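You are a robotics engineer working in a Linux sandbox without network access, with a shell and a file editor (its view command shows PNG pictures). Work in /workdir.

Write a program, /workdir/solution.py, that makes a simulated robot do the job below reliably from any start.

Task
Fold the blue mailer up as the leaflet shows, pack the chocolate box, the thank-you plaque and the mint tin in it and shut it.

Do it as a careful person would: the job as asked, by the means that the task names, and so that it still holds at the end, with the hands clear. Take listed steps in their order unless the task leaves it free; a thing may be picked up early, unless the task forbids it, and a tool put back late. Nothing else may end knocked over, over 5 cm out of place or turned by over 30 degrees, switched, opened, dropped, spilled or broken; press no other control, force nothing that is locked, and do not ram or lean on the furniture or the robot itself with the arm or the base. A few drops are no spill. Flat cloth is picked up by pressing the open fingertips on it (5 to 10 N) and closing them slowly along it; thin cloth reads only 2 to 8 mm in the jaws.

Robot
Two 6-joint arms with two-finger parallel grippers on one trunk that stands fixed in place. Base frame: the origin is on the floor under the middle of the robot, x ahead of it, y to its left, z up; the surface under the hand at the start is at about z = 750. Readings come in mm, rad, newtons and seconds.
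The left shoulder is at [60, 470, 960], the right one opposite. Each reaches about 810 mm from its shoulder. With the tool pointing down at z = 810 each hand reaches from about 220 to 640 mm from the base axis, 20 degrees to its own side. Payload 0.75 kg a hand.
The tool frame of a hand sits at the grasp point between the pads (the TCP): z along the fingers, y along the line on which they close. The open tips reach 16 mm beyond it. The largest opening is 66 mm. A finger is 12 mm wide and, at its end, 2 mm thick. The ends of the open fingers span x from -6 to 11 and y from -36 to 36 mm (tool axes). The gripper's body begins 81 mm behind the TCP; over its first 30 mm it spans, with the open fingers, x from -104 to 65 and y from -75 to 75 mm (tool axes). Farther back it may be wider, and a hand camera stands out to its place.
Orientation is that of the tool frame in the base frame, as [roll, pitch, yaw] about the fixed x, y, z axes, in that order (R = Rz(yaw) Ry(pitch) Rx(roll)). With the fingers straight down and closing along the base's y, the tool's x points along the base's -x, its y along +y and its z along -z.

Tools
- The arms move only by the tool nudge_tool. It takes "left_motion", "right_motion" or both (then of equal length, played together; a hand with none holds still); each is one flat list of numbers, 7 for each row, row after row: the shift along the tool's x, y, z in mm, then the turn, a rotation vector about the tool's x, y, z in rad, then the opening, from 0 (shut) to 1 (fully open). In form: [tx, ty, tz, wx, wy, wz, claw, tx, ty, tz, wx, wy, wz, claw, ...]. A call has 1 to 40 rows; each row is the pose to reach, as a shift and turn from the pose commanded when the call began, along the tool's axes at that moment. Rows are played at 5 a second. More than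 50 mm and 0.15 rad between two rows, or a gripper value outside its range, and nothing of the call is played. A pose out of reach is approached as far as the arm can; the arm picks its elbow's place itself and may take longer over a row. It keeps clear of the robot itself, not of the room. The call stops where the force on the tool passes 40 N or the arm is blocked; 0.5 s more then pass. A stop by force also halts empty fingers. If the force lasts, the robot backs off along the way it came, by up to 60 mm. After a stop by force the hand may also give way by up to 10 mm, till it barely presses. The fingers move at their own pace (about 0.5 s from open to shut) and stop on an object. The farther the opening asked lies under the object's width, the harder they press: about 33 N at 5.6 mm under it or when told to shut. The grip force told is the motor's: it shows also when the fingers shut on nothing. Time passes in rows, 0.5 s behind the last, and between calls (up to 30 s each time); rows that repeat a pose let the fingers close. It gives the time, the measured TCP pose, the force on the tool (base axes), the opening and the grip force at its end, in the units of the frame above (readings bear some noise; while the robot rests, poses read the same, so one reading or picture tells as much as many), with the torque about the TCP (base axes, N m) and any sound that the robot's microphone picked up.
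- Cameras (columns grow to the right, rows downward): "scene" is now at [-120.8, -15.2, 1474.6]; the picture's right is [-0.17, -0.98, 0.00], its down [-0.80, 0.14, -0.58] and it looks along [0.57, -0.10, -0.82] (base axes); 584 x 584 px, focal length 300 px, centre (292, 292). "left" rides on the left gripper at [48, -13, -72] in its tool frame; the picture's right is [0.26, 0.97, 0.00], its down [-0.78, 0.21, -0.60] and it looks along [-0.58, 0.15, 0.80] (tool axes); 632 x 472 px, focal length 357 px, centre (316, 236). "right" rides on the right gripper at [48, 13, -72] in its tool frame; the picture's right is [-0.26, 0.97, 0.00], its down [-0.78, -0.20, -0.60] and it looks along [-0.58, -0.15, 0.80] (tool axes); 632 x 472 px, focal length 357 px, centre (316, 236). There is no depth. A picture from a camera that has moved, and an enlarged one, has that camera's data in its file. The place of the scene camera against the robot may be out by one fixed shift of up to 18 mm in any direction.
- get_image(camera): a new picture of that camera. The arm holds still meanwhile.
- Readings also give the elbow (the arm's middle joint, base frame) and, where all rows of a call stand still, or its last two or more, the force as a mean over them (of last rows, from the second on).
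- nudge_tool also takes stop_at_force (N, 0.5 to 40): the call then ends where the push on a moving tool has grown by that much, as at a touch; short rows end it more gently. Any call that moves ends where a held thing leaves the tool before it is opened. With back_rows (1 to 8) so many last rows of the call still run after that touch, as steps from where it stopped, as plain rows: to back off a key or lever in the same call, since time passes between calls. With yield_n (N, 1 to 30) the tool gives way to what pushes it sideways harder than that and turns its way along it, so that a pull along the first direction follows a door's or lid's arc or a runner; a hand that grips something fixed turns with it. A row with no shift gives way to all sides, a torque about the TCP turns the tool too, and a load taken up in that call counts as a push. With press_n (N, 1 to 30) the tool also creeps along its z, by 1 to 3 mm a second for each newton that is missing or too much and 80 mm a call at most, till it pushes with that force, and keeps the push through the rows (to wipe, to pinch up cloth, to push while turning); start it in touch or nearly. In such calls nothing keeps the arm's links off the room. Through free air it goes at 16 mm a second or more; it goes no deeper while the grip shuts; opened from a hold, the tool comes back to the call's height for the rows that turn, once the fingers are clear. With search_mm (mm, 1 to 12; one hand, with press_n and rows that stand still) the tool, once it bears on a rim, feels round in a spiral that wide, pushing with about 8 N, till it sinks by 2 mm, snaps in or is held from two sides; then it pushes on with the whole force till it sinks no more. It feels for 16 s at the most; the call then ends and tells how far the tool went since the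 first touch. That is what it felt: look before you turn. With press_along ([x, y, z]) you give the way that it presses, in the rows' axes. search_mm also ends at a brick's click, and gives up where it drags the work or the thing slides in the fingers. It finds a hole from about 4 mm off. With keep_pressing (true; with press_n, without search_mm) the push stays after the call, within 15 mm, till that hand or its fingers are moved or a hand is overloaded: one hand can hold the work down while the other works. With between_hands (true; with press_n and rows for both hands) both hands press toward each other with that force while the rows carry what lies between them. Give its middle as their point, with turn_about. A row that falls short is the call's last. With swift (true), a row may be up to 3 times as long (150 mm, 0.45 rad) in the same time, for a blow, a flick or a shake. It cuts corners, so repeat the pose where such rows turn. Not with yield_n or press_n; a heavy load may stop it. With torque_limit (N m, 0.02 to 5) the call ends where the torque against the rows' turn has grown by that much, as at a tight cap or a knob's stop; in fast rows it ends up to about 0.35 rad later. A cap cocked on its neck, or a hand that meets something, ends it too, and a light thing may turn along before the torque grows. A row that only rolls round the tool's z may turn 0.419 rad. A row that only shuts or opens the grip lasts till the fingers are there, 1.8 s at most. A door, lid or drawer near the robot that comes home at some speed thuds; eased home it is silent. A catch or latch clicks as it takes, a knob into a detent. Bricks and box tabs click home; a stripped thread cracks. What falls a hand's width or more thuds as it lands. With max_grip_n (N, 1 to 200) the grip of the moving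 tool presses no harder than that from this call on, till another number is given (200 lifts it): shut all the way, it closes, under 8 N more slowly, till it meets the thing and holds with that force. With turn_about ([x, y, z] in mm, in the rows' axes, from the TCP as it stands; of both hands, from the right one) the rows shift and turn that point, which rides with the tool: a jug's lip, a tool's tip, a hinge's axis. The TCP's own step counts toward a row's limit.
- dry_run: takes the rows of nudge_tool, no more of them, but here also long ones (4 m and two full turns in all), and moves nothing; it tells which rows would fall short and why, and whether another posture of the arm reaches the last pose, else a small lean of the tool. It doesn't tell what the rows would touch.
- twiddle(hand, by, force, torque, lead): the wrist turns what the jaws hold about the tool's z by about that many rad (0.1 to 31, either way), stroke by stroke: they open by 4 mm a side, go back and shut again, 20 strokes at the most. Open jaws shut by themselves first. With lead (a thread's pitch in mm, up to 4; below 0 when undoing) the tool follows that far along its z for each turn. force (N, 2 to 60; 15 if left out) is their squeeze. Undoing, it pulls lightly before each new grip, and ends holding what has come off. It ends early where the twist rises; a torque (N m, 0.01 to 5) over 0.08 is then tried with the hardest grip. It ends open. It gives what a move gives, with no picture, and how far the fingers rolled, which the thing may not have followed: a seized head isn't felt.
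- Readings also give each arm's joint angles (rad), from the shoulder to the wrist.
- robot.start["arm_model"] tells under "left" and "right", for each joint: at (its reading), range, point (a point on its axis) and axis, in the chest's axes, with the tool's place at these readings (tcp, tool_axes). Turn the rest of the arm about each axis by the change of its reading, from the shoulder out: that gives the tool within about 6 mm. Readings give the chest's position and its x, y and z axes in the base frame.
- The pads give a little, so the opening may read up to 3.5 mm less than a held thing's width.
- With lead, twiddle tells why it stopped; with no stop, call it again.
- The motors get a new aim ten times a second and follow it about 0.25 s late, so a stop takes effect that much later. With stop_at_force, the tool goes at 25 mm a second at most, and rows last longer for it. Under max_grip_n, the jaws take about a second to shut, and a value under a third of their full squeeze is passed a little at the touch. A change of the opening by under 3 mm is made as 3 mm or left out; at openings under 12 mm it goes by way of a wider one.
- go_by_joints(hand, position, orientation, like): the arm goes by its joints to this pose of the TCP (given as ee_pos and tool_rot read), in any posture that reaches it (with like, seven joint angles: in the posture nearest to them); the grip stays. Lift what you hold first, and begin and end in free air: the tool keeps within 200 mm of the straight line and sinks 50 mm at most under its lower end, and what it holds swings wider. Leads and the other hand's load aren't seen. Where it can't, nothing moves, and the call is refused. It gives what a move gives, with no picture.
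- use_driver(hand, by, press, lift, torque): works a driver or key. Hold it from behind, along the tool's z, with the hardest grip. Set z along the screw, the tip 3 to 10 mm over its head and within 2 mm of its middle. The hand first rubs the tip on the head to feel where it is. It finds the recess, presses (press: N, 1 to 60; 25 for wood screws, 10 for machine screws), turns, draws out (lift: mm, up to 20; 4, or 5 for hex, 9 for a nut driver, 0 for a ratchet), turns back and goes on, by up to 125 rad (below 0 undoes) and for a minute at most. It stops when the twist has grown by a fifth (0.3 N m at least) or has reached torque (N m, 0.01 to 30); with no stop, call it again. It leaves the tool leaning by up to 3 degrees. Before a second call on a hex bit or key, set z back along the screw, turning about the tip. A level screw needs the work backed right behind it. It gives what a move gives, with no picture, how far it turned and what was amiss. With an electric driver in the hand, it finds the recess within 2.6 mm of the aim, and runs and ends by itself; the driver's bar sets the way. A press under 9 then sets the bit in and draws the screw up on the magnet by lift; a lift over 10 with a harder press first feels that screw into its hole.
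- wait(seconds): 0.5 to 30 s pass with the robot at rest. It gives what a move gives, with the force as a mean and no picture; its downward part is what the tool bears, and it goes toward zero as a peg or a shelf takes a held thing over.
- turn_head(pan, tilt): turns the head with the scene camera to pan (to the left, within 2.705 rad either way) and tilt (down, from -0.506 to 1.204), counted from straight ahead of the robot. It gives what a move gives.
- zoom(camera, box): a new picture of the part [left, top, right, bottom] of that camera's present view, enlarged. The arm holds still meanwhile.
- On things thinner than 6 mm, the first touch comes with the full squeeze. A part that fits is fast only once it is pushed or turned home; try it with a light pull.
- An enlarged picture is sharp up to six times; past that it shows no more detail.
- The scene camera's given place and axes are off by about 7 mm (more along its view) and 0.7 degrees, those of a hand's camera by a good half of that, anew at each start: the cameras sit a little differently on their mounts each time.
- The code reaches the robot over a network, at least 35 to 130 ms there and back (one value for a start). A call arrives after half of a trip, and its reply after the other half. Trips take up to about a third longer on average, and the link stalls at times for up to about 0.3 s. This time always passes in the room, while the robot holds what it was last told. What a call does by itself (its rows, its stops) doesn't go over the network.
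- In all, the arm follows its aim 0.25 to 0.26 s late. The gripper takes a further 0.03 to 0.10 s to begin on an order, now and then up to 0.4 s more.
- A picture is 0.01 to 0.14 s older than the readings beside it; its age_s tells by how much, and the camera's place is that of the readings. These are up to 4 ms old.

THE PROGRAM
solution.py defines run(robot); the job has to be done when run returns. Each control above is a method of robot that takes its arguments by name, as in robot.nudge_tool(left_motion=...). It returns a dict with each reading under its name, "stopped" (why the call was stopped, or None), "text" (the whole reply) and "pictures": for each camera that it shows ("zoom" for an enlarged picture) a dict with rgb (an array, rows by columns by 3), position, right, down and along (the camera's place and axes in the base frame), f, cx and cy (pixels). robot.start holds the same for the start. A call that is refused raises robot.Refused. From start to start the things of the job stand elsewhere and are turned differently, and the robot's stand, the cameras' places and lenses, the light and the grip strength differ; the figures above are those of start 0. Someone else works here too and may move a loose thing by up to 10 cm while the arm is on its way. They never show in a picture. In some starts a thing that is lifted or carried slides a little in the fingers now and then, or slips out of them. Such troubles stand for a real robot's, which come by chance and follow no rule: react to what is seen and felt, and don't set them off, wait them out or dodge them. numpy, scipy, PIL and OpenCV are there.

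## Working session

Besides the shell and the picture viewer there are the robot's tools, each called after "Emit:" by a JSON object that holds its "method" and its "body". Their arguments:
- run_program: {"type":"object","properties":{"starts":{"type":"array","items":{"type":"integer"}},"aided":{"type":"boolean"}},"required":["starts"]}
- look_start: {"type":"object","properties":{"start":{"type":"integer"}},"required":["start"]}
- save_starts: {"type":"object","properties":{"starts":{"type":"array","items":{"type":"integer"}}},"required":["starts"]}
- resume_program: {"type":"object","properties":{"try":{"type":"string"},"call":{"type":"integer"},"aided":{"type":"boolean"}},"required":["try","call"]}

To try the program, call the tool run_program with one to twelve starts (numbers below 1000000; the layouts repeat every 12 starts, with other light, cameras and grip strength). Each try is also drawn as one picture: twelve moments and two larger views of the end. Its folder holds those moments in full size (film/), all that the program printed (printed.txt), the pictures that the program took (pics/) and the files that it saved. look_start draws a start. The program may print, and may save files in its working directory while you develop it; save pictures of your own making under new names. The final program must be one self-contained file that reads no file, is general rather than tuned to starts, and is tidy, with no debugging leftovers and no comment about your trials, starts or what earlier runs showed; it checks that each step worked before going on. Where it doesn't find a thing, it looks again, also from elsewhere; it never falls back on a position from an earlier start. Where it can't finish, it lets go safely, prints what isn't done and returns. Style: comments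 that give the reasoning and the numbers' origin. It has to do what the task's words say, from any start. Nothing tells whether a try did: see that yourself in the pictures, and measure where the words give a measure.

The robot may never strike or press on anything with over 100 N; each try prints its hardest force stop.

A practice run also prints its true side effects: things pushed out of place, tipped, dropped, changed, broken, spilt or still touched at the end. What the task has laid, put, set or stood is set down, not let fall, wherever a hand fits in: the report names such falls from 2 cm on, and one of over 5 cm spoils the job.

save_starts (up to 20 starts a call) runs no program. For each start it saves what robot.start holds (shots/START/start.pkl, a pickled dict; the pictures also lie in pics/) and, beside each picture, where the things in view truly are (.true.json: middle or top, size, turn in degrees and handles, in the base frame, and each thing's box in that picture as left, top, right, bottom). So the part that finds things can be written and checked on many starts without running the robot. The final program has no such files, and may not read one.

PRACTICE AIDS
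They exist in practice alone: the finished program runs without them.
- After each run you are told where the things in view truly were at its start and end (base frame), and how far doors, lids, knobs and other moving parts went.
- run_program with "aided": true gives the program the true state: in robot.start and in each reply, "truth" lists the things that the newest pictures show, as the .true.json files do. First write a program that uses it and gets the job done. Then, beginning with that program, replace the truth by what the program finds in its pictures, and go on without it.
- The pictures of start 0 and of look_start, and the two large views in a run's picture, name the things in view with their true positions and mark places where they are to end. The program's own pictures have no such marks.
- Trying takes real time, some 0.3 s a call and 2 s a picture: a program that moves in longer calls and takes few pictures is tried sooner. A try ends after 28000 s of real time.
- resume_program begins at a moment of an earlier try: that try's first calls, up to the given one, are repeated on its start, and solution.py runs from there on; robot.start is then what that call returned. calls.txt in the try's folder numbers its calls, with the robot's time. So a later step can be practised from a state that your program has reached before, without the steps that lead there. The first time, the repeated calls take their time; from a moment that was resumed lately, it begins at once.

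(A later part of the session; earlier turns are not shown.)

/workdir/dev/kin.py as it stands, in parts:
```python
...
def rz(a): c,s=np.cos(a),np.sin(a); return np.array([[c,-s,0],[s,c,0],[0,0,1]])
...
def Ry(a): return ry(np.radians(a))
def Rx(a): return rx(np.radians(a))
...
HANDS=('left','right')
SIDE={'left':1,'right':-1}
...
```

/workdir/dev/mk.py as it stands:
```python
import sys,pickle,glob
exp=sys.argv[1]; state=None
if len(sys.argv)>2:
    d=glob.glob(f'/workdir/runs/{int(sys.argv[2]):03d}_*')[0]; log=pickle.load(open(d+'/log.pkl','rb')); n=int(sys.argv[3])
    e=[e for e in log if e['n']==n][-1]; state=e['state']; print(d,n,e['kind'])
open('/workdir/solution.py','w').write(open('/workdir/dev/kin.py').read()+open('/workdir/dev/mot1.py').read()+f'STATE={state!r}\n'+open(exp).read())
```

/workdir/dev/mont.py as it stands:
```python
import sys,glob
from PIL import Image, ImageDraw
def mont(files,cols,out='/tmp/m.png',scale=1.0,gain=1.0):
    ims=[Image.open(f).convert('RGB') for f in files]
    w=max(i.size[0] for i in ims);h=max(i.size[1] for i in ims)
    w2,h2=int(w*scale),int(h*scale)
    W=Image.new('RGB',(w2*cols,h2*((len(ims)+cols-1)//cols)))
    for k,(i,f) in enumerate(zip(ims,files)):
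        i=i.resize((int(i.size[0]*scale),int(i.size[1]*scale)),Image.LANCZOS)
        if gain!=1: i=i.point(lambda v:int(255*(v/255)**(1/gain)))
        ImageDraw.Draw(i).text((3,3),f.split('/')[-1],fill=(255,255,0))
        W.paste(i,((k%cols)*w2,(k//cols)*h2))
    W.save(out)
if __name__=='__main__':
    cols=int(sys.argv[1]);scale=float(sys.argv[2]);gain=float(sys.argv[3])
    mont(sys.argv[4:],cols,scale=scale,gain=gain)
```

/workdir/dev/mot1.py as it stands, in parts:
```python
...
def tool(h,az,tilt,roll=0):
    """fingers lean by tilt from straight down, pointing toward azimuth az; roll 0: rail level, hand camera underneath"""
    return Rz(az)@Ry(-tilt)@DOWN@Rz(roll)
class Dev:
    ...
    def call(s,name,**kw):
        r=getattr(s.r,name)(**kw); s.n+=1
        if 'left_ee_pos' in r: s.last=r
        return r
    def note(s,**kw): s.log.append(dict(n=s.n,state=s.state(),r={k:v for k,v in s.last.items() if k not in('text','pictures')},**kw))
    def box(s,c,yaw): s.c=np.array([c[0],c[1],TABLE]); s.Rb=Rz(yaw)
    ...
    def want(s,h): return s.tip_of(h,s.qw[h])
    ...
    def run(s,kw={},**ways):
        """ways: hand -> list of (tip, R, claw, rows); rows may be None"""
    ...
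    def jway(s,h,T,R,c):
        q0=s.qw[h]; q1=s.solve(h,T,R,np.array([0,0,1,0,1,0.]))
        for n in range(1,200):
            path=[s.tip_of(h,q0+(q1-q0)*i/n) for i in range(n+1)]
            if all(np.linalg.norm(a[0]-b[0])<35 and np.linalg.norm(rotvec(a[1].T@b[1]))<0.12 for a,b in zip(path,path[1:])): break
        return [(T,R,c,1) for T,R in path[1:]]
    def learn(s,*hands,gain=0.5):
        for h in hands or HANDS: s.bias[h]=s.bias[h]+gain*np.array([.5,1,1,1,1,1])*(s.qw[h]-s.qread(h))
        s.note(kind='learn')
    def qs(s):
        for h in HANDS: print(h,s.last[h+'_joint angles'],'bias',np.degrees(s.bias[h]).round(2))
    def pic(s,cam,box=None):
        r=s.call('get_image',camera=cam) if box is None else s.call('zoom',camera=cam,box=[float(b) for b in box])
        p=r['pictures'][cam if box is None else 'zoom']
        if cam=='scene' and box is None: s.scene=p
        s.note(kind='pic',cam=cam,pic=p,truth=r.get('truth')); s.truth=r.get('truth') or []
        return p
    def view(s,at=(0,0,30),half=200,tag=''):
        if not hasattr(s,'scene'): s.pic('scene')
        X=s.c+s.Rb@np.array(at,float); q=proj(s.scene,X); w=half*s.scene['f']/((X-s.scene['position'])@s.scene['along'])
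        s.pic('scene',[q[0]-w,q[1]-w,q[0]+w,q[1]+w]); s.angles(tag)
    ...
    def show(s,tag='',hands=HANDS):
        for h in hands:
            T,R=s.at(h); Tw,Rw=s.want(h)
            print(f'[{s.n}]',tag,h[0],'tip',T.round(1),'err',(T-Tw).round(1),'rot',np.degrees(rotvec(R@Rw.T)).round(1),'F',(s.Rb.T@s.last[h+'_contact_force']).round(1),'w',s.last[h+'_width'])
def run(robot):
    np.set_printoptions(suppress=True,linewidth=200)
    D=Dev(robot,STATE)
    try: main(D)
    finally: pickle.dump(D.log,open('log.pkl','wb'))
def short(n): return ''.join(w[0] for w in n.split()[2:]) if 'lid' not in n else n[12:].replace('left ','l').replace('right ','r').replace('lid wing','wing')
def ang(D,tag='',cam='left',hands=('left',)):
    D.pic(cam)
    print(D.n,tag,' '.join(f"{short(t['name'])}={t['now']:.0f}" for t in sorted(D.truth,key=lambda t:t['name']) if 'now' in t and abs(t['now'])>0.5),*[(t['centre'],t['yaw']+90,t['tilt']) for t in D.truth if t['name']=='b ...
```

```bash
cd /workdir; cat >> dev/mot1.py <<'E'
def locate(D):
    """box pose from the true pivots"""
    M={'left outer wall':(0,98.1),'right outer wall':(0,-98.1),'front wall':(-56.5,0),'back wall':(56.5,0)}
    D.pic('scene'); A=[];B=[];yaws=[]
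    for t in D.truth:
        k=t['name'][12:]
        if k in M: A.append(M[k]);B.append(t['pivot'][:2])
        if t['name']=='blue mailer': A.append((0,0));B.append(t['centre'][:2])
        if k in ('left outer wall','right outer wall'): yaws.append(np.arctan(t['axis'][1]/t['axis'][0]))
    A=np.array(A,float);B=np.array(B,float); a=A-A.mean(0); b=B-B.mean(0)
    yaw=np.arctan2((a[:,0]*b[:,1]-a[:,1]*b[:,0]).sum(),(a*b).sum()) if len(A)>1 else 0
    if yaws: yaw=(yaw+np.mean(yaws))/2
    c=B.mean(0)-rz(yaw)[:2,:2]@A.mean(0); D.box(c,np.degrees(yaw)); D.note(kind='locate')
    print(D.n,'box',c.round(1),round(np.degrees(yaw),1),' '.join(f"{short(t['name'])}={t['now']:.0f}" for t in sorted(D.truth,key=lambda t:t['name']) if 'now' in t and abs(t['now'])>0.9))
def pad(h,opening=66): return np.array([3.6,SIDE[h]*opening/2,15.4])
def here(D,h,dz=0,claw=None):
    T,R=D.want(h); return (T+[0,0,dz],R,D.claw[h] if claw is None else claw)
def setdown(D,**spots):
    """spots: hand -> (xy, R, claw, z, force)"""
    D.run(**{h:[([*p[0],p[3]+14],p[1],p[2])] for h,p in spots.items()}); D.learn(*spots)
    D.run(**{h:[([*p[0],p[3]],p[1],p[2],3,[0,0,-p[4]])] for h,p in spots.items()})
def scene_ang(D,tag='',hands=HANDS): ang(D,tag,'scene',hands)
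E
cat > /tmp/e.py <<'E'
def main(D):
    locate(D)
    R={h:tool(h,-50*SIDE[h],12) for h in HANDS}
    D.run(**{h:[([0,130*SIDE[h],40],R[h],0)] for h in HANDS})
    setdown(D,**{h:((0,130*SIDE[h]),R[h],0,3,4) for h in HANDS})
    goal=lambda h:D.Rb.T@(np.array([385,-20+130*SIDE[h],753])-D.c)
    D.run(**{h:[(goal(h),D.Rb.T@R[h],0,5,[0,0,-4]),(goal(h),None,0,4,[0,0,0]),(goal(h)+[0,0,40],None,0,3)] for h in HANDS})
    locate(D)
    h='right'; s=-1; D.tip[h]=pad(h)
    RH=tool('left',-45,25); RW=tool(h,90,20,90); U=188; H=87.2; E=152
    D.run(left=D.jway('left',[175,60,45],RH,0),right=D.jway(h,[U,s*(E+8),45],RW,1)); D.learn()
    setdown(D,left=((175,60),RH,0,3,10),right=((U,s*(E+7)),RW,1,0,1)); D.show(); D.qs()
    def arc(a,r,Fr=0,Ft=0,n=1):
        a=np.radians(a); e=np.array([0,s*np.cos(a),np.sin(a)]); t=np.array([0,-s*np.sin(a),np.cos(a)])
        return (np.array([U,s*H,1.0])+r*e,RW,1,n,-Fr*e+Ft*t)
    D.run(right=[arc(-0.9,E-H,6,-1,4)]); D.show('poke',[h])
    D.run(right=[arc(a,E-H,6,1) for a in (4,8,12,16,20,25,30,35)]); D.call('wait',seconds=3); ang(D,'up',h,[h])
    D.run(right=[arc(33,E-H+14,n=2)]); ang(D,'free',h,[h])
    D.view([150,-60,20],200)
E
python3 dev/mk.py /tmp/e.py 9 14
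```

```text
/workdir/runs/009_start2 14 pic
```

Emit:
{"method": "resume_program", "body": {"try": "runs/009_start2", "call": 14, "aided": true}}

```text
start 2: the program ran to its end; ended at 36 s after 16 calls; force stops 0; side effects: gift box lid is still touched; picture: runs/017_start2/film.png
truly, at the start (base frame, mm): blue mailer middle [346.0, -65.0, 751.0], turned -74.0 degrees; chocolate box middle [434.0, 375.0, 758.0], turned -63.0 degrees; blue mailer inside top [350.0, -64.0, 753.0], turned -74.0 degrees; thank-you plaque middle [287.0, -351.0, 758.0], turned -83.0 degrees; mint tin middle [449.0, -361.0, 758.0], turned -79.0 degrees; blue mailer left outer wall middle [309.0, 66.0, 751.0], turned to -0.0 degrees (shut 90.0, open 0.0); blue mailer left back ear middle [402.0, 76.0, 751.0], turned to 0.0 degrees (shut 90.0, open 0.0); blue mailer right inner wall middle [405.0, -274.0, 751.0], turned to 0.0 degrees (shut 90.0, open 0.0); blue mailer left wall top middle [297.0, 105.0, 751.0], turned to 0.0 degrees (shut 90.0, open 0.0); blue mailer back wall middle [436.0, -39.0, 751.0], turned to -0.0 degrees (shut 90.0, open 0.0); blue mailer right wall top middle [394.0, -235.0, 751.0], turned to 0.0 degrees (shut 90.0, open 0.0); blue mailer left inner wall middle [286.0, 144.0, 751.0], turned to 0.0 degrees (shut 90.0, open 0.0); blue mailer left front ear middle [224.0, 25.0, 751.0], turned to -0.0 degrees (shut 90.0, open 0.0); blue mailer left lid wing middle [493.0, 96.0, 751.0], turned to 0.0 degrees (shut 90.0, open 0.0); blue mailer front wall middle [256.0, -91.0, 751.0], turned to -0.0 degrees (shut 90.0, open 0.0); blue mailer right outer wall middle [383.0, -196.0, 751.0], turned to -0.0 degrees (shut 90.0, open 0.0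)
truly, at the end (base frame, mm): blue mailer middle [389.0, -24.0, 752.0], turned -87.0 degrees; chocolate box middle [434.0, 375.0, 758.0], turned -63.0 degrees; blue mailer inside top [393.0, -23.0, 753.0], turned -87.0 degrees; thank-you plaque middle [287.0, -351.0, 758.0], turned -83.0 degrees; mint tin middle [449.0, -361.0, 758.0], turned -79.0 degrees; blue mailer left lid wing middle [570.0, 99.0, 752.0], turned to 0.3 degrees (shut 90.0, open 0.0); blue mailer right lid wing middle [580.0, -129.0, 760.0], turned to 18.8 degrees (shut 90.0, open 0.0); blue mailer lid middle [575.0, -15.0, 751.0], turned to 0.0 degrees (shut 90.0, open 0.0); blue mailer left back ear middle [476.0, 101.0, 752.0], turned to 0.1 degrees (shut 90.0, open 0.0); blue mailer back wall middle [483.0, -19.0, 751.0], turned to -0.1 degrees (shut 90.0, open 0.0); blue mailer right back ear middle [487.0, -140.0, 752.0], turned to 0.1 degrees (shut 90.0, open 0.0); blue mailer tuck flap middle [664.0, -11.0, 752.0], turned to 0.1 degrees (shut 90.0, open 0.0); blue mailer left outer wall middle [383.0, 112.0, 752.0], turned to 0.0 degrees (shut 90.0, open 0.0); blue mailer right outer wall middle [395.0, -159.0, 752.0], turned to 0.0 degrees (shut 90.0, open 0.0); blue mailer right wall top middle [397.0, -200.0, 752.0], turned to 0.4 degrees (shut 90.0, open 0.0); blue mailer left wall top middle [381.0, 153.0, 752.0], turned to 0.4 degrees (shut 90.0, open 0.0)
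truly, parts that move: blue mailer left outer wall turns from 90 (shut) to 0 (open) degrees: -0 at the start, -0 to -0 on the way, 0 at the end; blue mailer left back ear turns from 90 (shut) to 0 (open) degrees: 0 at the start, 0 to 0.1 on the way, 0.1 at the end; blue mailer right inner wall turns from 90 (shut) to 0 (open) degrees: 0 at the start, 0 to 0 on the way, -0 at the end; blue mailer left wall top turns from 90 (shut) to 0 (open) degrees: 0 at the start, 0 to 0.4 on the way, 0.4 at the end; blue mailer back wall turns from 90 (shut) to 0 (open) degrees: -0 at the start, -0.1 to -0 on the way, -0.1 at the end; blue mailer right wall top turns from 90 (shut) to 0 (open) degrees: 0 at the start, 0 to 0.4 on the way, 0.4 at the end; blue mailer left inner wall turns from 90 (shut) to 0 (open) degrees: 0 at the start, 0 to 0 on the way, -0 at the end; blue mailer left front ear turns from 90 (shut) to 0 (open) degrees: -0 at the start, -0 to -0 on the way, 0 at the end
15 box [381.3 -17.2] 6.2 
20 box [387.6 -23. ] 2.2 
[23]  l tip [174.2  62.8   4.8] err [-0.8  2.8  1.8] rot [ 0.8  0.1 -0. ] F [-7.6  7.7 19.9] w 0.0
[23]  r tip [ 187.4 -160.6   -0.2] err [-0.6 -1.6 -0.2] rot [-0.2  0.2 -0.1] F [-5.5 -2.5  6.9] w 66.0
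left [0.684, 1.025, 0.0, 0.929, 0.066, 0.749, -0.082] bias [-0.05 -0.1  -0.09  0.59 -0.14 -0.25]
right [0.403, 1.098, 0.0, 0.735, 0.457, 1.201, 0.257] bias [ 0.11 -0.74  0.5   0.26 -0.33 -0.11]
[24] poke r tip [ 189.  -152.5    0.5] err [ 1.  -0.5  0.5] rot [ 1.7  0.9 -1.2] F [ -5.6 -13.5   2.6] w 66.0
27 up rwing=40 ([389.0, -24.0, 752.0], 3.0, 0) [ 189.3 -137.3   42.5]
29 free rwing=19 ([389.0, -24.0, 752.0], 3.0, 0) [ 186.1 -152.5   36.8]
[30]  box [389.0, -24.0, 752.0] 3.0 tilt 0 bw=-0 lbe=0 lwing=0 low=0 lwt=0 lid=0 rbe=0 rwing=19 row=0 rwt=0 tf=0
```

```bash
cd /workdir; cat > /tmp/e.py <<'E'
def main(D):
    locate(D)
    h='right'; s=-1
    RH=tool('left',-55,22)
    def fork(phi,r,v,tilt,n=None,up=0):
        Q=Ry(-phi)
        return (np.array([56.5,0,1.4])+Q@np.array([r,s*v,up]),Q@tool(h,90,tilt,90),1,n)
    D.run(left=[here(D,'left',35),([-25,35,35],RH,0)],right=[([170,s*170,30],None,1),fork(0,112,165,55,up=20)]); D.learn()
    D.run(left=[([-25,35,15],RH,0)],right=[fork(0,112,160,55,up=9)]); D.learn(); D.show(); D.qs()
    D.run(left=[([-25,35,3],RH,0,3,[0,0,-10])],right=[fork(0,112,158,55,2,up=1.5),fork(0,112,102,55,6,up=1.5)]); D.show(); ang(D,'under',h,[h])
    D.view([150,-60,20],200)
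    D.run(right=[fork(8,112,98,58,2),fork(16,110,90,65,2),fork(25,106,80,72,2),fork(35,102,78,80,2)]); D.show('',[h]); D.view([100,-20,50],220)
    D.run(right=[fork(a,100,78,82,2) for a in range(45,116,10)]); D.call('wait',seconds=4); D.show('',[h]);  D.view([50,-20,100],250); D.qs()
    D.run(right=[fork(a,100,78,82,2) for a in range(105,54,-10)]+[fork(55,100,175,82)]); D.view([50,-20,100],250)
E
python3 dev/mk.py /tmp/e.py 17 30
```

```text
/workdir/runs/017_start2 30 pic
```

Emit:
{"method": "resume_program", "body": {"try": "runs/017_start2", "call": 30, "aided": true}}

```text
start 2: the program crashed; ended at 44 s after 8 calls; force stops 0; side effects: gift box is still touched; gift box right dust is still touched; picture: runs/018_start2/film.png
truly, at the start (base frame, mm): blue mailer middle [346.0, -65.0, 751.0], turned -74.0 degrees; chocolate box middle [434.0, 375.0, 758.0], turned -63.0 degrees; blue mailer inside top [350.0, -64.0, 753.0], turned -74.0 degrees; thank-you plaque middle [287.0, -351.0, 758.0], turned -83.0 degrees; mint tin middle [449.0, -361.0, 758.0], turned -79.0 degrees; blue mailer left outer wall middle [309.0, 66.0, 751.0], turned to -0.0 degrees (shut 90.0, open 0.0); blue mailer left back ear middle [402.0, 76.0, 751.0], turned to 0.0 degrees (shut 90.0, open 0.0); blue mailer right inner wall middle [405.0, -274.0, 751.0], turned to 0.0 degrees (shut 90.0, open 0.0); blue mailer left wall top middle [297.0, 105.0, 751.0], turned to 0.0 degrees (shut 90.0, open 0.0); blue mailer back wall middle [436.0, -39.0, 751.0], turned to -0.0 degrees (shut 90.0, open 0.0); blue mailer right wall top middle [394.0, -235.0, 751.0], turned to 0.0 degrees (shut 90.0, open 0.0); blue mailer left inner wall middle [286.0,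 144.0, 751.0], turned to 0.0 degrees (shut 90.0, open 0.0); blue mailer left front ear middle [224.0, 25.0, 751.0], turned to -0.0 degrees (shut 90.0, open 0.0); blue mailer left lid wing middle [493.0, 96.0, 751.0], turned to 0.0 degrees (shut 90.0, open 0.0); blue mailer front wall middle [256.0, -91.0, 751.0], turned to -0.0 degrees (shut 90.0, open 0.0); blue mailer right outer wall middle [383.0, -196.0, 751.0], turned to -0.0 degrees (shut 90.0, open 0.0)
truly, at the end (base frame, mm): blue mailer middle [389.0, -23.0, 752.0], turned -87.0 degrees; chocolate box middle [434.0, 375.0, 758.0], turned -63.0 degrees; blue mailer inside top [393.0, -22.0, 753.0], turned -87.0 degrees; thank-you plaque middle [287.0, -351.0, 758.0], turned -83.0 degrees; mint tin middle [449.0, -361.0, 758.0], turned -79.0 degrees; blue mailer right lid wing middle [557.0, -124.0, 827.0], turned to 27.7 degrees (shut 90.0, open 0.0); blue mailer front wall middle [295.0, -28.0, 752.0], turned to 0.1 degrees (shut 90.0, open 0.0); blue mailer right back ear middle [485.0, -137.0, 768.0], turned to 0.1 degrees (shut 90.0, open 0.0); blue mailer left outer wall middle [381.0, 113.0, 752.0], turned to 0.0 degrees (shut 90.0, open 0.0); blue mailer left front ear middle [289.0, 92.0, 752.0], turned to 0.0 degrees (shut 90.0, open 0.0); blue mailer lid middle [558.0, -12.0, 816.0], turned to 5.2 degrees (shut 90.0, open 0.0); blue mailer back wall middle [479.0, -17.0, 769.0], turned to 27.8 degrees (shut 90.0, open 0.0); blue mailer left wall top middle [378.0, 154.0, 752.0], turned to 0.4 degrees (shut 90.0, open 0.0); blue mailer left back ear middle [470.0, 103.0, 768.0], turned to 0.1 degrees (shut 90.0, open 0.0); blue mailer tuck flap middle [632.0, -8.0, 865.0], turned to 0.1 degrees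 (shut 90.0, open 0.0); blue mailer right outer wall middle [397.0, -158.0, 752.0], turned to 0.1 degrees (shut 90.0, open 0.0)
truly, parts that move: blue mailer left outer wall turns from 90 (shut) to 0 (open) degrees: -0 at the start, -0 to 0.1 on the way, 0 at the end; blue mailer left back ear turns from 90 (shut) to 0 (open) degrees: 0 at the start, 0 to 0.1 on the way, 0.1 at the end; blue mailer right inner wall turns from 90 (shut) to 0 (open) degrees: 0 at the start, 0 to 0 on the way, -0 at the end; blue mailer left wall top turns from 90 (shut) to 0 (open) degrees: 0 at the start, 0 to 0.4 on the way, 0.4 at the end; blue mailer back wall turns from 90 (shut) to 0 (open) degrees: -0 at the start, -0.1 to 27.8 on the way, 27.8 at the end; blue mailer right wall top turns from 90 (shut) to 0 (open) degrees: 0 at the start, 0 to 0.4 on the way, 0.4 at the end; blue mailer left inner wall turns from 90 (shut) to 0 (open) degrees: 0 at the start, 0 to 0 on the way, -0 at the end; blue mailer left front ear turns from 90 (shut) to 0 (open) degrees: -0 at the start, -0 to -0 on the way, 0 at the end
31 box [389.1 -23.6] 2.3 rwing=19
[33]  l tip [-26.3  31.9  18.2] err [-1.3 -3.1  3.2] rot [-0.4 -0.4 -0.4] F [ 0.6 -2.2  2.8] w 0.0
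[33]  r tip [ 169.3 -159.5   10.8] err [0.8 0.5 0.4] rot [ 0.1  0.2 -0.2] F [-9.4 -2.1  3.8] w 66.0
left [0.995, 0.684, 0.0, 1.557, -0.023, 0.494, 0.115] bias [ 0.14 -0.37  0.34 -0.22 -0.18  0.4 ]
right [0.216, 0.981, 0.0, 1.168, 1.232, 1.105, -0.429] bias [ 0.12 -0.71  0.55  0.11 -0.23 -0.24]
[34]  l tip [-28.2  37.7   4.6] err [-3.2  2.7  1.6] rot [ 0.5  0.  -0.2] F [-1.1  0.7 21. ] w 0.0
[34]  r tip [ 170.3 -104.     2.9] err [ 1.8 -2.   0. ] rot [-0.3 -0.1 -0.4] F [-11.2  -3.6   3.1] w 66.0
35 under rwing=25 ([388.0, -23.0, 751.0], 3.0, 0) [ 170.3 -104.     2.9]
[36]  box [388.0, -23.0, 751.0] 3.0 tilt 0 bw=-0 fw=0 lbe=0 lfe=0 low=0 lwt=0 lid=0 rbe=0 rfe=0 rwing=25 tf=0
[37]  r tip [148.9 -93.2  54.7] err [  8.9 -15.2  -5.3] rot [-0.9  0.4 -2.3] F [ 4.7 -2.8 -0.3] w 66.0
[38]  box [389.0, -23.0, 752.0] 3.0 tilt 0 bw=28 fw=0 lbe=0 lfe=0 low=0 lwt=0 lid=5 rbe=0 rwing=28 row=0 tf=0
Traceback (most recent call last):
  File "solution.py", line 160, in run
    try: main(D)
         ~~~~^^^
  File "solution.py", line 201, in main
    D.run(right=[fork(a,100,78,82,2) for a in range(45,116,10)]); D.call('wait',seconds=4); D.show('',[h]);  D.view([50,-20,100],250); D.qs()
    ~~~~~^^^^^^^^^^^^^^^^^^^^^^^^^^^^^^^^^^^^^^^^^^^^^^^^^^^^^^^
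  File "solution.py", line 105, in run
    q=s.solve(h,T0+(T-T0)*i/n,R0@rotmat(w*i/n),q); path.append((q,c,F0+(F-F0)*i/n))
  File "solution.py", line 88, in solve
    if q is None or not within(q-s.off[h],0.02): raise RuntimeError(f'{h} cannot reach {np.round(T)} {q}')
                                                 ^^^^^^^^^^^^^^^^^^^^^^^^^^^^^^^^^^^^^^^^^^^^^^^^^^^^^^^^^
RuntimeError: right cannot reach [ 39. -78. 100.] [ 0.44493028  0.79954571  2.00612154  2.09457203  1.42312577 -3.02489784]
```

```bash
cd /workdir; cat > /tmp/e.py <<'E'
def main(D):
    locate(D)
    h='right'; s=-1
    RH=tool('left',-55,22)
    def fork(phi,r,v,tilt,n=None,up=0):
        Q=Ry(-phi); roll=min(phi,40+(phi-40)*0.6,85); elev=np.interp(phi,[60,140],[0,14])
        return (np.array([56.5,0,1.4])+Q@np.array([r,s*v,up]),Rx(-elev)@Ry(-roll)@tool(h,90,tilt,90),1,n)
    D.run(left=[here(D,'left',35),([-25,35,35],RH,0)],right=[([150,s*170,30],None,1),fork(0,96,150,55,up=20)]); D.learn()
    D.run(left=[([-25,35,15],RH,0)],right=[fork(0,96,148,55,up=9)]); D.learn()
    D.run(left=[([-25,35,3],RH,0,3,[0,0,-10])],right=[fork(0,96,146,55,2,up=1.5),fork(0,96,95,55,6,up=1.5)]); D.show(); ang(D,'under',h,[h])
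    D.run(right=[fork(8,96,93,58,2),fork(16,96,91,65,2),fork(25,96,88,72,2),fork(35,96,86,80,2)]+[fork(a,96,84,82,2) for a in range(45,96,10)]+[fork(105,94,84,82,2),fork(115,92,84,82,2)]); D.show('',[h]);  D.view([50,-20,100],250); D.qs()
    D.run(left=[([-45,60,30],None,0),([-60,130,40],None,0),([-60,220,60],None,0)]); scene_ang(D)
    D.run(right=[fork(a,88,84,82,2) for a in (125,135,145,152)]); D.call('wait',seconds=7); D.show('',[h]);  D.view([0,-20,60],250); D.qs()
    D.run(right=[fork(a,86,84,82,2) for a in range(140,69,-10)]+[fork(70,86,175,82)]); D.view([50,-20,100],250)
    locate(D)
E
python3 dev/mk.py /tmp/e.py 17 30
```

```text
/workdir/runs/017_start2 30 pic
```

Emit:
{"method": "resume_program", "body": {"try": "runs/017_start2", "call": 30, "aided": true}}

```text
start 2: the program ran to its end; ended at 64 s after 15 calls; force stops 0; side effects: none; picture: runs/019_start2/film.png
truly, at the start (base frame, mm): blue mailer middle [346.0, -65.0, 751.0], turned -74.0 degrees; chocolate box middle [434.0, 375.0, 758.0], turned -63.0 degrees; blue mailer inside top [350.0, -64.0, 753.0], turned -74.0 degrees; thank-you plaque middle [287.0, -351.0, 758.0], turned -83.0 degrees; mint tin middle [449.0, -361.0, 758.0], turned -79.0 degrees; blue mailer left outer wall middle [309.0, 66.0, 751.0], turned to -0.0 degrees (shut 90.0, open 0.0); blue mailer left back ear middle [402.0, 76.0, 751.0], turned to 0.0 degrees (shut 90.0, open 0.0); blue mailer right inner wall middle [405.0, -274.0, 751.0], turned to 0.0 degrees (shut 90.0, open 0.0); blue mailer left wall top middle [297.0, 105.0, 751.0], turned to 0.0 degrees (shut 90.0, open 0.0); blue mailer back wall middle [436.0, -39.0, 751.0], turned to -0.0 degrees (shut 90.0, open 0.0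); blue mailer right wall top middle [394.0, -235.0, 751.0], turned to 0.0 degrees (shut 90.0, open 0.0); blue mailer left inner wall middle [286.0, 144.0, 751.0], turned to 0.0 degrees (shut 90.0, open 0.0); blue mailer left front ear middle [224.0, 25.0, 751.0], turned to -0.0 degrees (shut 90.0, open 0.0); blue mailer left lid wing middle [493.0, 96.0, 751.0], turned to 0.0 degrees (shut 90.0, open 0.0); blue mailer front wall middle [256.0, -91.0, 751.0], turned to -0.0 degrees (shut 90.0, open 0.0); blue mailer right outer wall middle [383.0, -196.0, 751.0], turned to -0.0 degrees (shut 90.0, open 0.0)
truly, at the end (base frame, mm): blue mailer middle [330.0, 40.0, 751.0], turned -105.0 degrees; chocolate box middle [434.0, 375.0, 758.0], turned -63.0 degrees; blue mailer inside top [334.0, 39.0, 753.0], turned -105.0 degrees; thank-you plaque middle [287.0, -351.0, 758.0], turned -83.0 degrees; mint tin middle [449.0, -361.0, 758.0], turned -79.0 degrees; blue mailer left front ear middle [272.0, 180.0, 752.0], turned to 1.2 degrees (shut 90.0, open 0.0); blue mailer left outer wall middle [365.0, 172.0, 752.0], turned to 0.5 degrees (shut 90.0, open 0.0); blue mailer left wall top middle [376.0, 211.0, 752.0], turned to 0.3 degrees (shut 90.0, open 0.0); blue mailer right lid wing middle [440.0, -107.0, 846.0], turned to 19.7 degrees (shut 90.0, open 0.0); blue mailer left inner wall middle [386.0, 250.0, 753.0], turned to -0.0 degrees (shut 90.0, open 0.0); blue mailer left back ear middle [441.0, 135.0, 776.0], turned to 0.1 degrees (shut 90.0, open 0.0); blue mailer right back ear middle [379.0, -97.0, 776.0], turned to 0.0 degrees (shut 90.0, open 0.0); blue mailer front wall middle [239.0, 64.0, 752.0], turned to 0.5 degrees (shut 90.0, open 0.0); blue mailer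 left lid wing middle [506.0, 112.0, 839.0], turned to 0.3 degrees (shut 90.0, open 0.0); blue mailer back wall middle [411.0, 18.0, 777.0], turned to 42.8 degrees (shut 90.0, open 0.0); blue mailer lid middle [476.0, 1.0, 840.0], turned to 0.0 degrees (shut 90.0, open 0.0)
truly, parts that move: blue mailer left outer wall turns from 90 (shut) to 0 (open) degrees: -0 at the start, -0 to 0.5 on the way, 0.5 at the end; blue mailer left back ear turns from 90 (shut) to 0 (open) degrees: 0 at the start, 0 to 0.1 on the way, 0.1 at the end; blue mailer right inner wall turns from 90 (shut) to 0 (open) degrees: 0 at the start, -0.1 to 0 on the way, -0.1 at the end; blue mailer left wall top turns from 90 (shut) to 0 (open) degrees: 0 at the start, 0 to 0.4 on the way, 0.3 at the end; blue mailer back wall turns from 90 (shut) to 0 (open) degrees: -0 at the start, -0.1 to 103.6 on the way, 42.8 at the end; blue mailer right wall top turns from 90 (shut) to 0 (open) degrees: 0 at the start, 0 to 0.4 on the way, 0.2 at the end; blue mailer left inner wall turns from 90 (shut) to 0 (open) degrees: 0 at the start, 0 to 0 on the way, -0 at the end; blue mailer left front ear turns from 90 (shut) to 0 (open) degrees: -0 at the start, -0 to 1.2 on the way, 1.2 at the end
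31 box [389.1 -23.6] 2.3 rwing=19
[34]  l tip [-28.2  37.6   4.7] err [-3.2  2.6  1.7] rot [ 0.6  0.  -0.2] F [-1.1  0.6 20.8] w 0.0
[34]  r tip [154.2 -97.6   3.1] err [ 1.7 -2.6  0.2] rot [-0.2 -0.2 -0.7] F [-9.7 -4.2  3.4] w 66.0
35 under rwing=28 ([388.0, -23.0, 751.0], 3.0, 0) [154.2 -97.6   3.1]
[36]  r tip [ 33.5 -96.3  88.6] err [ 15.8 -12.3   3.8] rot [-0.5 -1.4 -2.6] F [ 7.7 -1.3  3.8] w 66.0
[37]  box [389.0, -23.0, 751.0] 3.0 tilt 0 bw=104 fw=1 lbe=0 lfe=0 low=0 lid=-4 rbe=0 rfe=0 rwing=33 row=0 rwt=0
left [0.991, 0.703, 0.0, 1.569, -0.024, 0.48, 0.113] bias [ 0.11 -0.37  0.29 -0.01 -0.11  0.15]
right [0.403, 0.642, 0.0, 2.129, 2.175, 1.201, -2.806] bias [ 0.12 -0.62  0.54  0.33 -0.3  -0.6 ]
39  bw=51 lfe=1 rwing=20 ([319.0, 22.0, 752.0], -18.0, 0) [-59.6 218.6  62.2] [ 18.7 -85.4  85.1]
[41]  r tip [-21.  -86.3  43.4] err [ 0.2 -2.3  0.7] rot [-0.6 -0.4 -0.3] F [0.6 1.1 3.1] w 66.0
[42]  box [310.0, 32.0, 751.0] -23.0 tilt 0 bw=40 lfe=1 liw=-0 low=0 lwt=0 lid=0 rbe=0 riw=-0 rwing=20 row=0 rwt=0
left [0.777, 0.166, 0.0, 2.288, 0.229, 0.288, -0.307] bias [ 0.11 -0.37  0.29 -0.01 -0.11  0.15]
right [0.499, 0.7, 0.0, 2.238, 2.267, 1.192, -2.955] bias [ 0.12 -0.62  0.54  0.33 -0.3  -0.6 ]
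[44]  box [330.0, 40.0, 751.0] -15.0 tilt 0 bw=43 fw=0 lbe=0 lfe=1 liw=-0 lwing=0 low=0 lwt=0 lid=0 rbe=0 rwing=20
45 box [329.7  40.3] -15.0 bw=43 lfe=1 rwing=20
```

```bash
cd /workdir; z=($(ls runs/019_start2/pics/*zoom.png)); python3 dev/mont.py 3 0.66 1.5 ${z[-3]} ${z[-2]} ${z[-1]}
```

```text
(no output)
```

View /tmp/m.png

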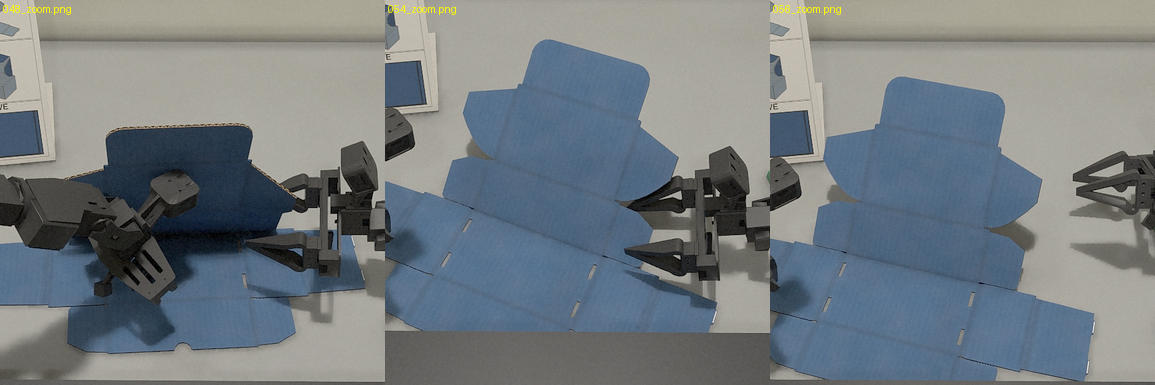

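```bash
cd /workdir; cat > /tmp/e.py <<'E'
def main(D):
    locate(D)
    h='right'; s=-1
    RH=tool('left',-45,36,90); HP=[-35,25]
    def fork(phi,r,v,tilt,n=None,up=0,F=None):
        Q=Ry(-phi); roll=min(phi,40+(phi-40)*0.6,85); elev=np.interp(phi,[60,140],[0,14])
        F=min(phi/10,1)*0.26*np.radians(0.45*phi+6)/r*1000 if F is None else F
        return (np.array([56.5,0,1.4])+Q@np.array([r,s*v,up]),Rx(-elev)@Ry(-roll)@tool(h,90,tilt,90),1,n,Q@[0,0,F])
    D.run(left=[here(D,'left',45),([*HP,45],None,0)],right=[([150,s*170,30],None,1),fork(0,92,150,55,up=20)])
    D.run(left=D.jway('left',[*HP,35],RH,0)); D.learn()
    D.run(left=[([*HP,15],RH,0)],right=[fork(0,92,148,55,up=9)]); D.learn()
    D.run(left=[([*HP,3],RH,0,3,[0,0,-14])],right=[fork(0,92,146,55,2,up=1.5),fork(0,92,95,55,6,up=1.5)]); D.show(); D.qs(); ang(D,'under',h,[h])
    D.run(right=[fork(8,92,93,58,2),fork(16,92,91,65,2),fork(25,92,88,72,2),fork(35,92,86,80,2)]+[fork(a,92,84,82,2) for a in range(45,116,10)]); D.show('',[h]);  D.view([50,-20,100],250)
    D.run(right=[fork(125,90,84,82,2,F=4),fork(135,88,84,82,2,F=5)]); D.show();  D.view([0,-20,60],250)
    D.run(right=[fork(143,86,84,82,2,F=6),fork(150,86,84,82,2,F=7)]); D.call('wait',seconds=6); D.show();  D.view([0,-20,60],250)
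    D.run(right=[fork(a,86,84,82,2,F=max(0,(a-85)/12)) for a in range(140,59,-10)]+[fork(60,86,175,82,F=0)]); D.view([50,-20,100],250)
    locate(D)
E
python3 dev/mk.py /tmp/e.py 17 30
```

```text
/workdir/runs/017_start2 30 pic
```

Emit:
{"method": "resume_program", "body": {"try": "runs/017_start2", "call": 30, "aided": true}}

```text
start 2: the program ran to its end; ended at 65 s after 16 calls; force stops 0; side effects: gift box is still touched; picture: runs/020_start2/film.png
truly, at the start (base frame, mm): blue mailer middle [346.0, -65.0, 751.0], turned -74.0 degrees; chocolate box middle [434.0, 375.0, 758.0], turned -63.0 degrees; blue mailer inside top [350.0, -64.0, 753.0], turned -74.0 degrees; thank-you plaque middle [287.0, -351.0, 758.0], turned -83.0 degrees; mint tin middle [449.0, -361.0, 758.0], turned -79.0 degrees; blue mailer left outer wall middle [309.0, 66.0, 751.0], turned to -0.0 degrees (shut 90.0, open 0.0); blue mailer left back ear middle [402.0, 76.0, 751.0], turned to 0.0 degrees (shut 90.0, open 0.0); blue mailer right inner wall middle [405.0, -274.0, 751.0], turned to 0.0 degrees (shut 90.0, open 0.0); blue mailer left wall top middle [297.0, 105.0, 751.0], turned to 0.0 degrees (shut 90.0, open 0.0); blue mailer back wall middle [436.0, -39.0, 751.0], turned to -0.0 degrees (shut 90.0, open 0.0); blue mailer right wall top middle [394.0, -235.0, 751.0], turned to 0.0 degrees (shut 90.0, open 0.0); blue mailer left inner wall middle [286.0, 144.0, 751.0], turned to 0.0 degrees (shut 90.0, open 0.0); blue mailer left front ear middle [224.0, 25.0, 751.0], turned to -0.0 degrees (shut 90.0, open 0.0); blue mailer left lid wing middle [493.0, 96.0, 751.0], turned to 0.0 degrees (shut 90.0, open 0.0); blue mailer front wall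 middle [256.0, -91.0, 751.0], turned to -0.0 degrees (shut 90.0, open 0.0); blue mailer right outer wall middle [383.0, -196.0, 751.0], turned to -0.0 degrees (shut 90.0, open 0.0)
truly, at the end (base frame, mm): blue mailer middle [385.0, -27.0, 751.0], turned -90.0 degrees; chocolate box middle [434.0, 375.0, 758.0], turned -63.0 degrees; blue mailer inside top [389.0, -27.0, 753.0], turned -90.0 degrees; thank-you plaque middle [287.0, -351.0, 758.0], turned -83.0 degrees; mint tin middle [449.0, -361.0, 758.0], turned -79.0 degrees; blue mailer front wall middle [292.0, -27.0, 752.0], turned to 1.2 degrees (shut 90.0, open 0.0); blue mailer right lid wing middle [478.0, -139.0, 876.0], turned to 19.8 degrees (shut 90.0, open 0.0); blue mailer right back ear middle [450.0, -146.0, 787.0], turned to -1.2 degrees (shut 90.0, open 0.0); blue mailer left front ear middle [292.0, 93.0, 752.0], turned to 0.1 degrees (shut 90.0, open 0.0); blue mailer back wall middle [450.0, -26.0, 788.0], turned to 78.0 degrees (shut 90.0, open 0.0); blue mailer left outer wall middle [385.0, 109.0, 752.0], turned to 0.1 degrees (shut 90.0, open 0.0); blue mailer right wall top middle [386.0, -203.0, 752.0], turned to 0.2 degrees (shut 90.0, open 0.0); blue mailer right inner wall middle [386.0, -244.0, 752.0], turned to -0.1 degrees (shut 90.0, open 0.0); blue mailer right outer wall middle [386.0, -163.0, 752.0], turned to 0.4 degrees (shut 90.0, open 0.0); blue mailer left back ear middle [451.0, 94.0, 786.0], turned to -5.3 degrees (shut 90.0, open 0.0); blue mailer left wall top middle [384.0, 150.0, 752.0], turned to 0.3 degrees (shut 90.0, open 0.0)
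truly, parts that move: blue mailer left outer wall turns from 90 (shut) to 0 (open) degrees: -0 at the start, -0 to 0.3 on the way, 0.1 at the end; blue mailer left back ear turns from 90 (shut) to 0 (open) degrees: 0 at the start, -17 to 0.1 on the way, -5.3 at the end; blue mailer right inner wall turns from 90 (shut) to 0 (open) degrees: 0 at the start, -0.1 to 0 on the way, -0.1 at the end; blue mailer left wall top turns from 90 (shut) to 0 (open) degrees: 0 at the start, 0 to 0.4 on the way, 0.3 at the end; blue mailer back wall turns from 90 (shut) to 0 (open) degrees: -0 at the start, -0.1 to 142.9 on the way, 78 at the end; blue mailer right wall top turns from 90 (shut) to 0 (open) degrees: 0 at the start, 0 to 0.4 on the way, 0.2 at the end; blue mailer left inner wall turns from 90 (shut) to 0 (open) degrees: 0 at the start, 0 to 0 on the way, 0 at the end; blue mailer left front ear turns from 90 (shut) to 0 (open) degrees: -0 at the start, -0 to 0.1 on the way, 0.1 at the end
31 box [389.1 -23.6] 2.3 rwing=19
[35]  l tip [-34.9  26.6   3.1] err [0.1 1.6 0.1] rot [-0.2  0.4  1.1] F [-3.9  7.8 19.7] w 0.0
[35]  r tip [150.4 -96.8   2.8] err [ 1.9 -1.8 -0.1] rot [-0.3  0.  -0.5] F [-9.5 -3.8  2.8] w 66.0
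left [1.089, 0.684, 0.0, 1.744, -1.019, 0.232, -0.223] bias [-0.09 -0.07  0.02 -0.15 -0.11  0.18]
right [0.34, 0.986, 0.0, 1.185, 1.286, 0.993, -0.401] bias [ 0.11 -0.54  0.39  0.32 -0.24 -0.39]
36 under rwing=28 ([388.0, -24.0, 751.0], 3.0, 0) [150.4 -96.8   2.8]
[37]  r tip [ 15.3 -86.1  79.6] err [-2.4 -2.1 -5.2] rot [-1.4 -0.   1. ] F [ 8.5  1.4 -7.5] w 66.0
[38]  box [389.0, -23.0, 751.0] 4.0 tilt 0 bw=122 fw=1 lbe=0 lfe=0 low=0 lid=-1 rbe=0 rfe=0 rwing=21 row=0 rwt=0
[39]  l tip [-35.4  25.8   3.1] err [-0.4  0.8  0.1] rot [0.1 0.2 0.4] F [-2.6  6.4 19.3] w 0.0
[39]  r tip [ -0.3 -87.9  68.5] err [ 5.4 -3.9  4.9] rot [-1.1 -2.6  0.8] F [9.9 1.  8.8] w 66.0
[40]  box [387.0, -25.0, 751.0] 2.0 tilt 0 bw=135 fw=1 lbe=-1 lfe=0 low=0 lid=-26 rbe=-1 rfe=0 rwing=21 row=0 rwt=0
[42]  l tip [-36.4  24.8   3.1] err [-1.4 -0.2  0.1] rot [0.2 0.1 0. ] F [-3.1  7.  20.1] w 0.0
[42]  r tip [-10.9 -89.8  52.2] err [ 7.1 -5.8  7.8] rot [-0.9 -3.4  0.7] F [ 8.7 -2.3 17.9] w 66.0
[43]  box [385.0, -27.0, 751.0] 0.0 tilt 0 bw=143 fw=1 lbe=-17 lfe=0 low=0 lid=-42 rbe=-13 rfe=0 rwing=21 row=0 rwt=0
[45]  box [385.0, -27.0, 751.0] 0.0 tilt 0 bw=78 fw=1 lbe=-5 lfe=0 low=0 lwt=0 rbe=-1 riw=-0 rwing=20 row=0 rwt=0
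46 box [385.4 -26.6] 0.5 bw=78 fw=1 lbe=-5 rbe=-1 rwing=20
```

```bash
cd /workdir; z=($(ls runs/020_start2/pics/*zoom.png)); python3 dev/mont.py 3 0.66 1.5 ${z[-4]} ${z[-2]} ${z[-1]}
```

```text
(no output)
```

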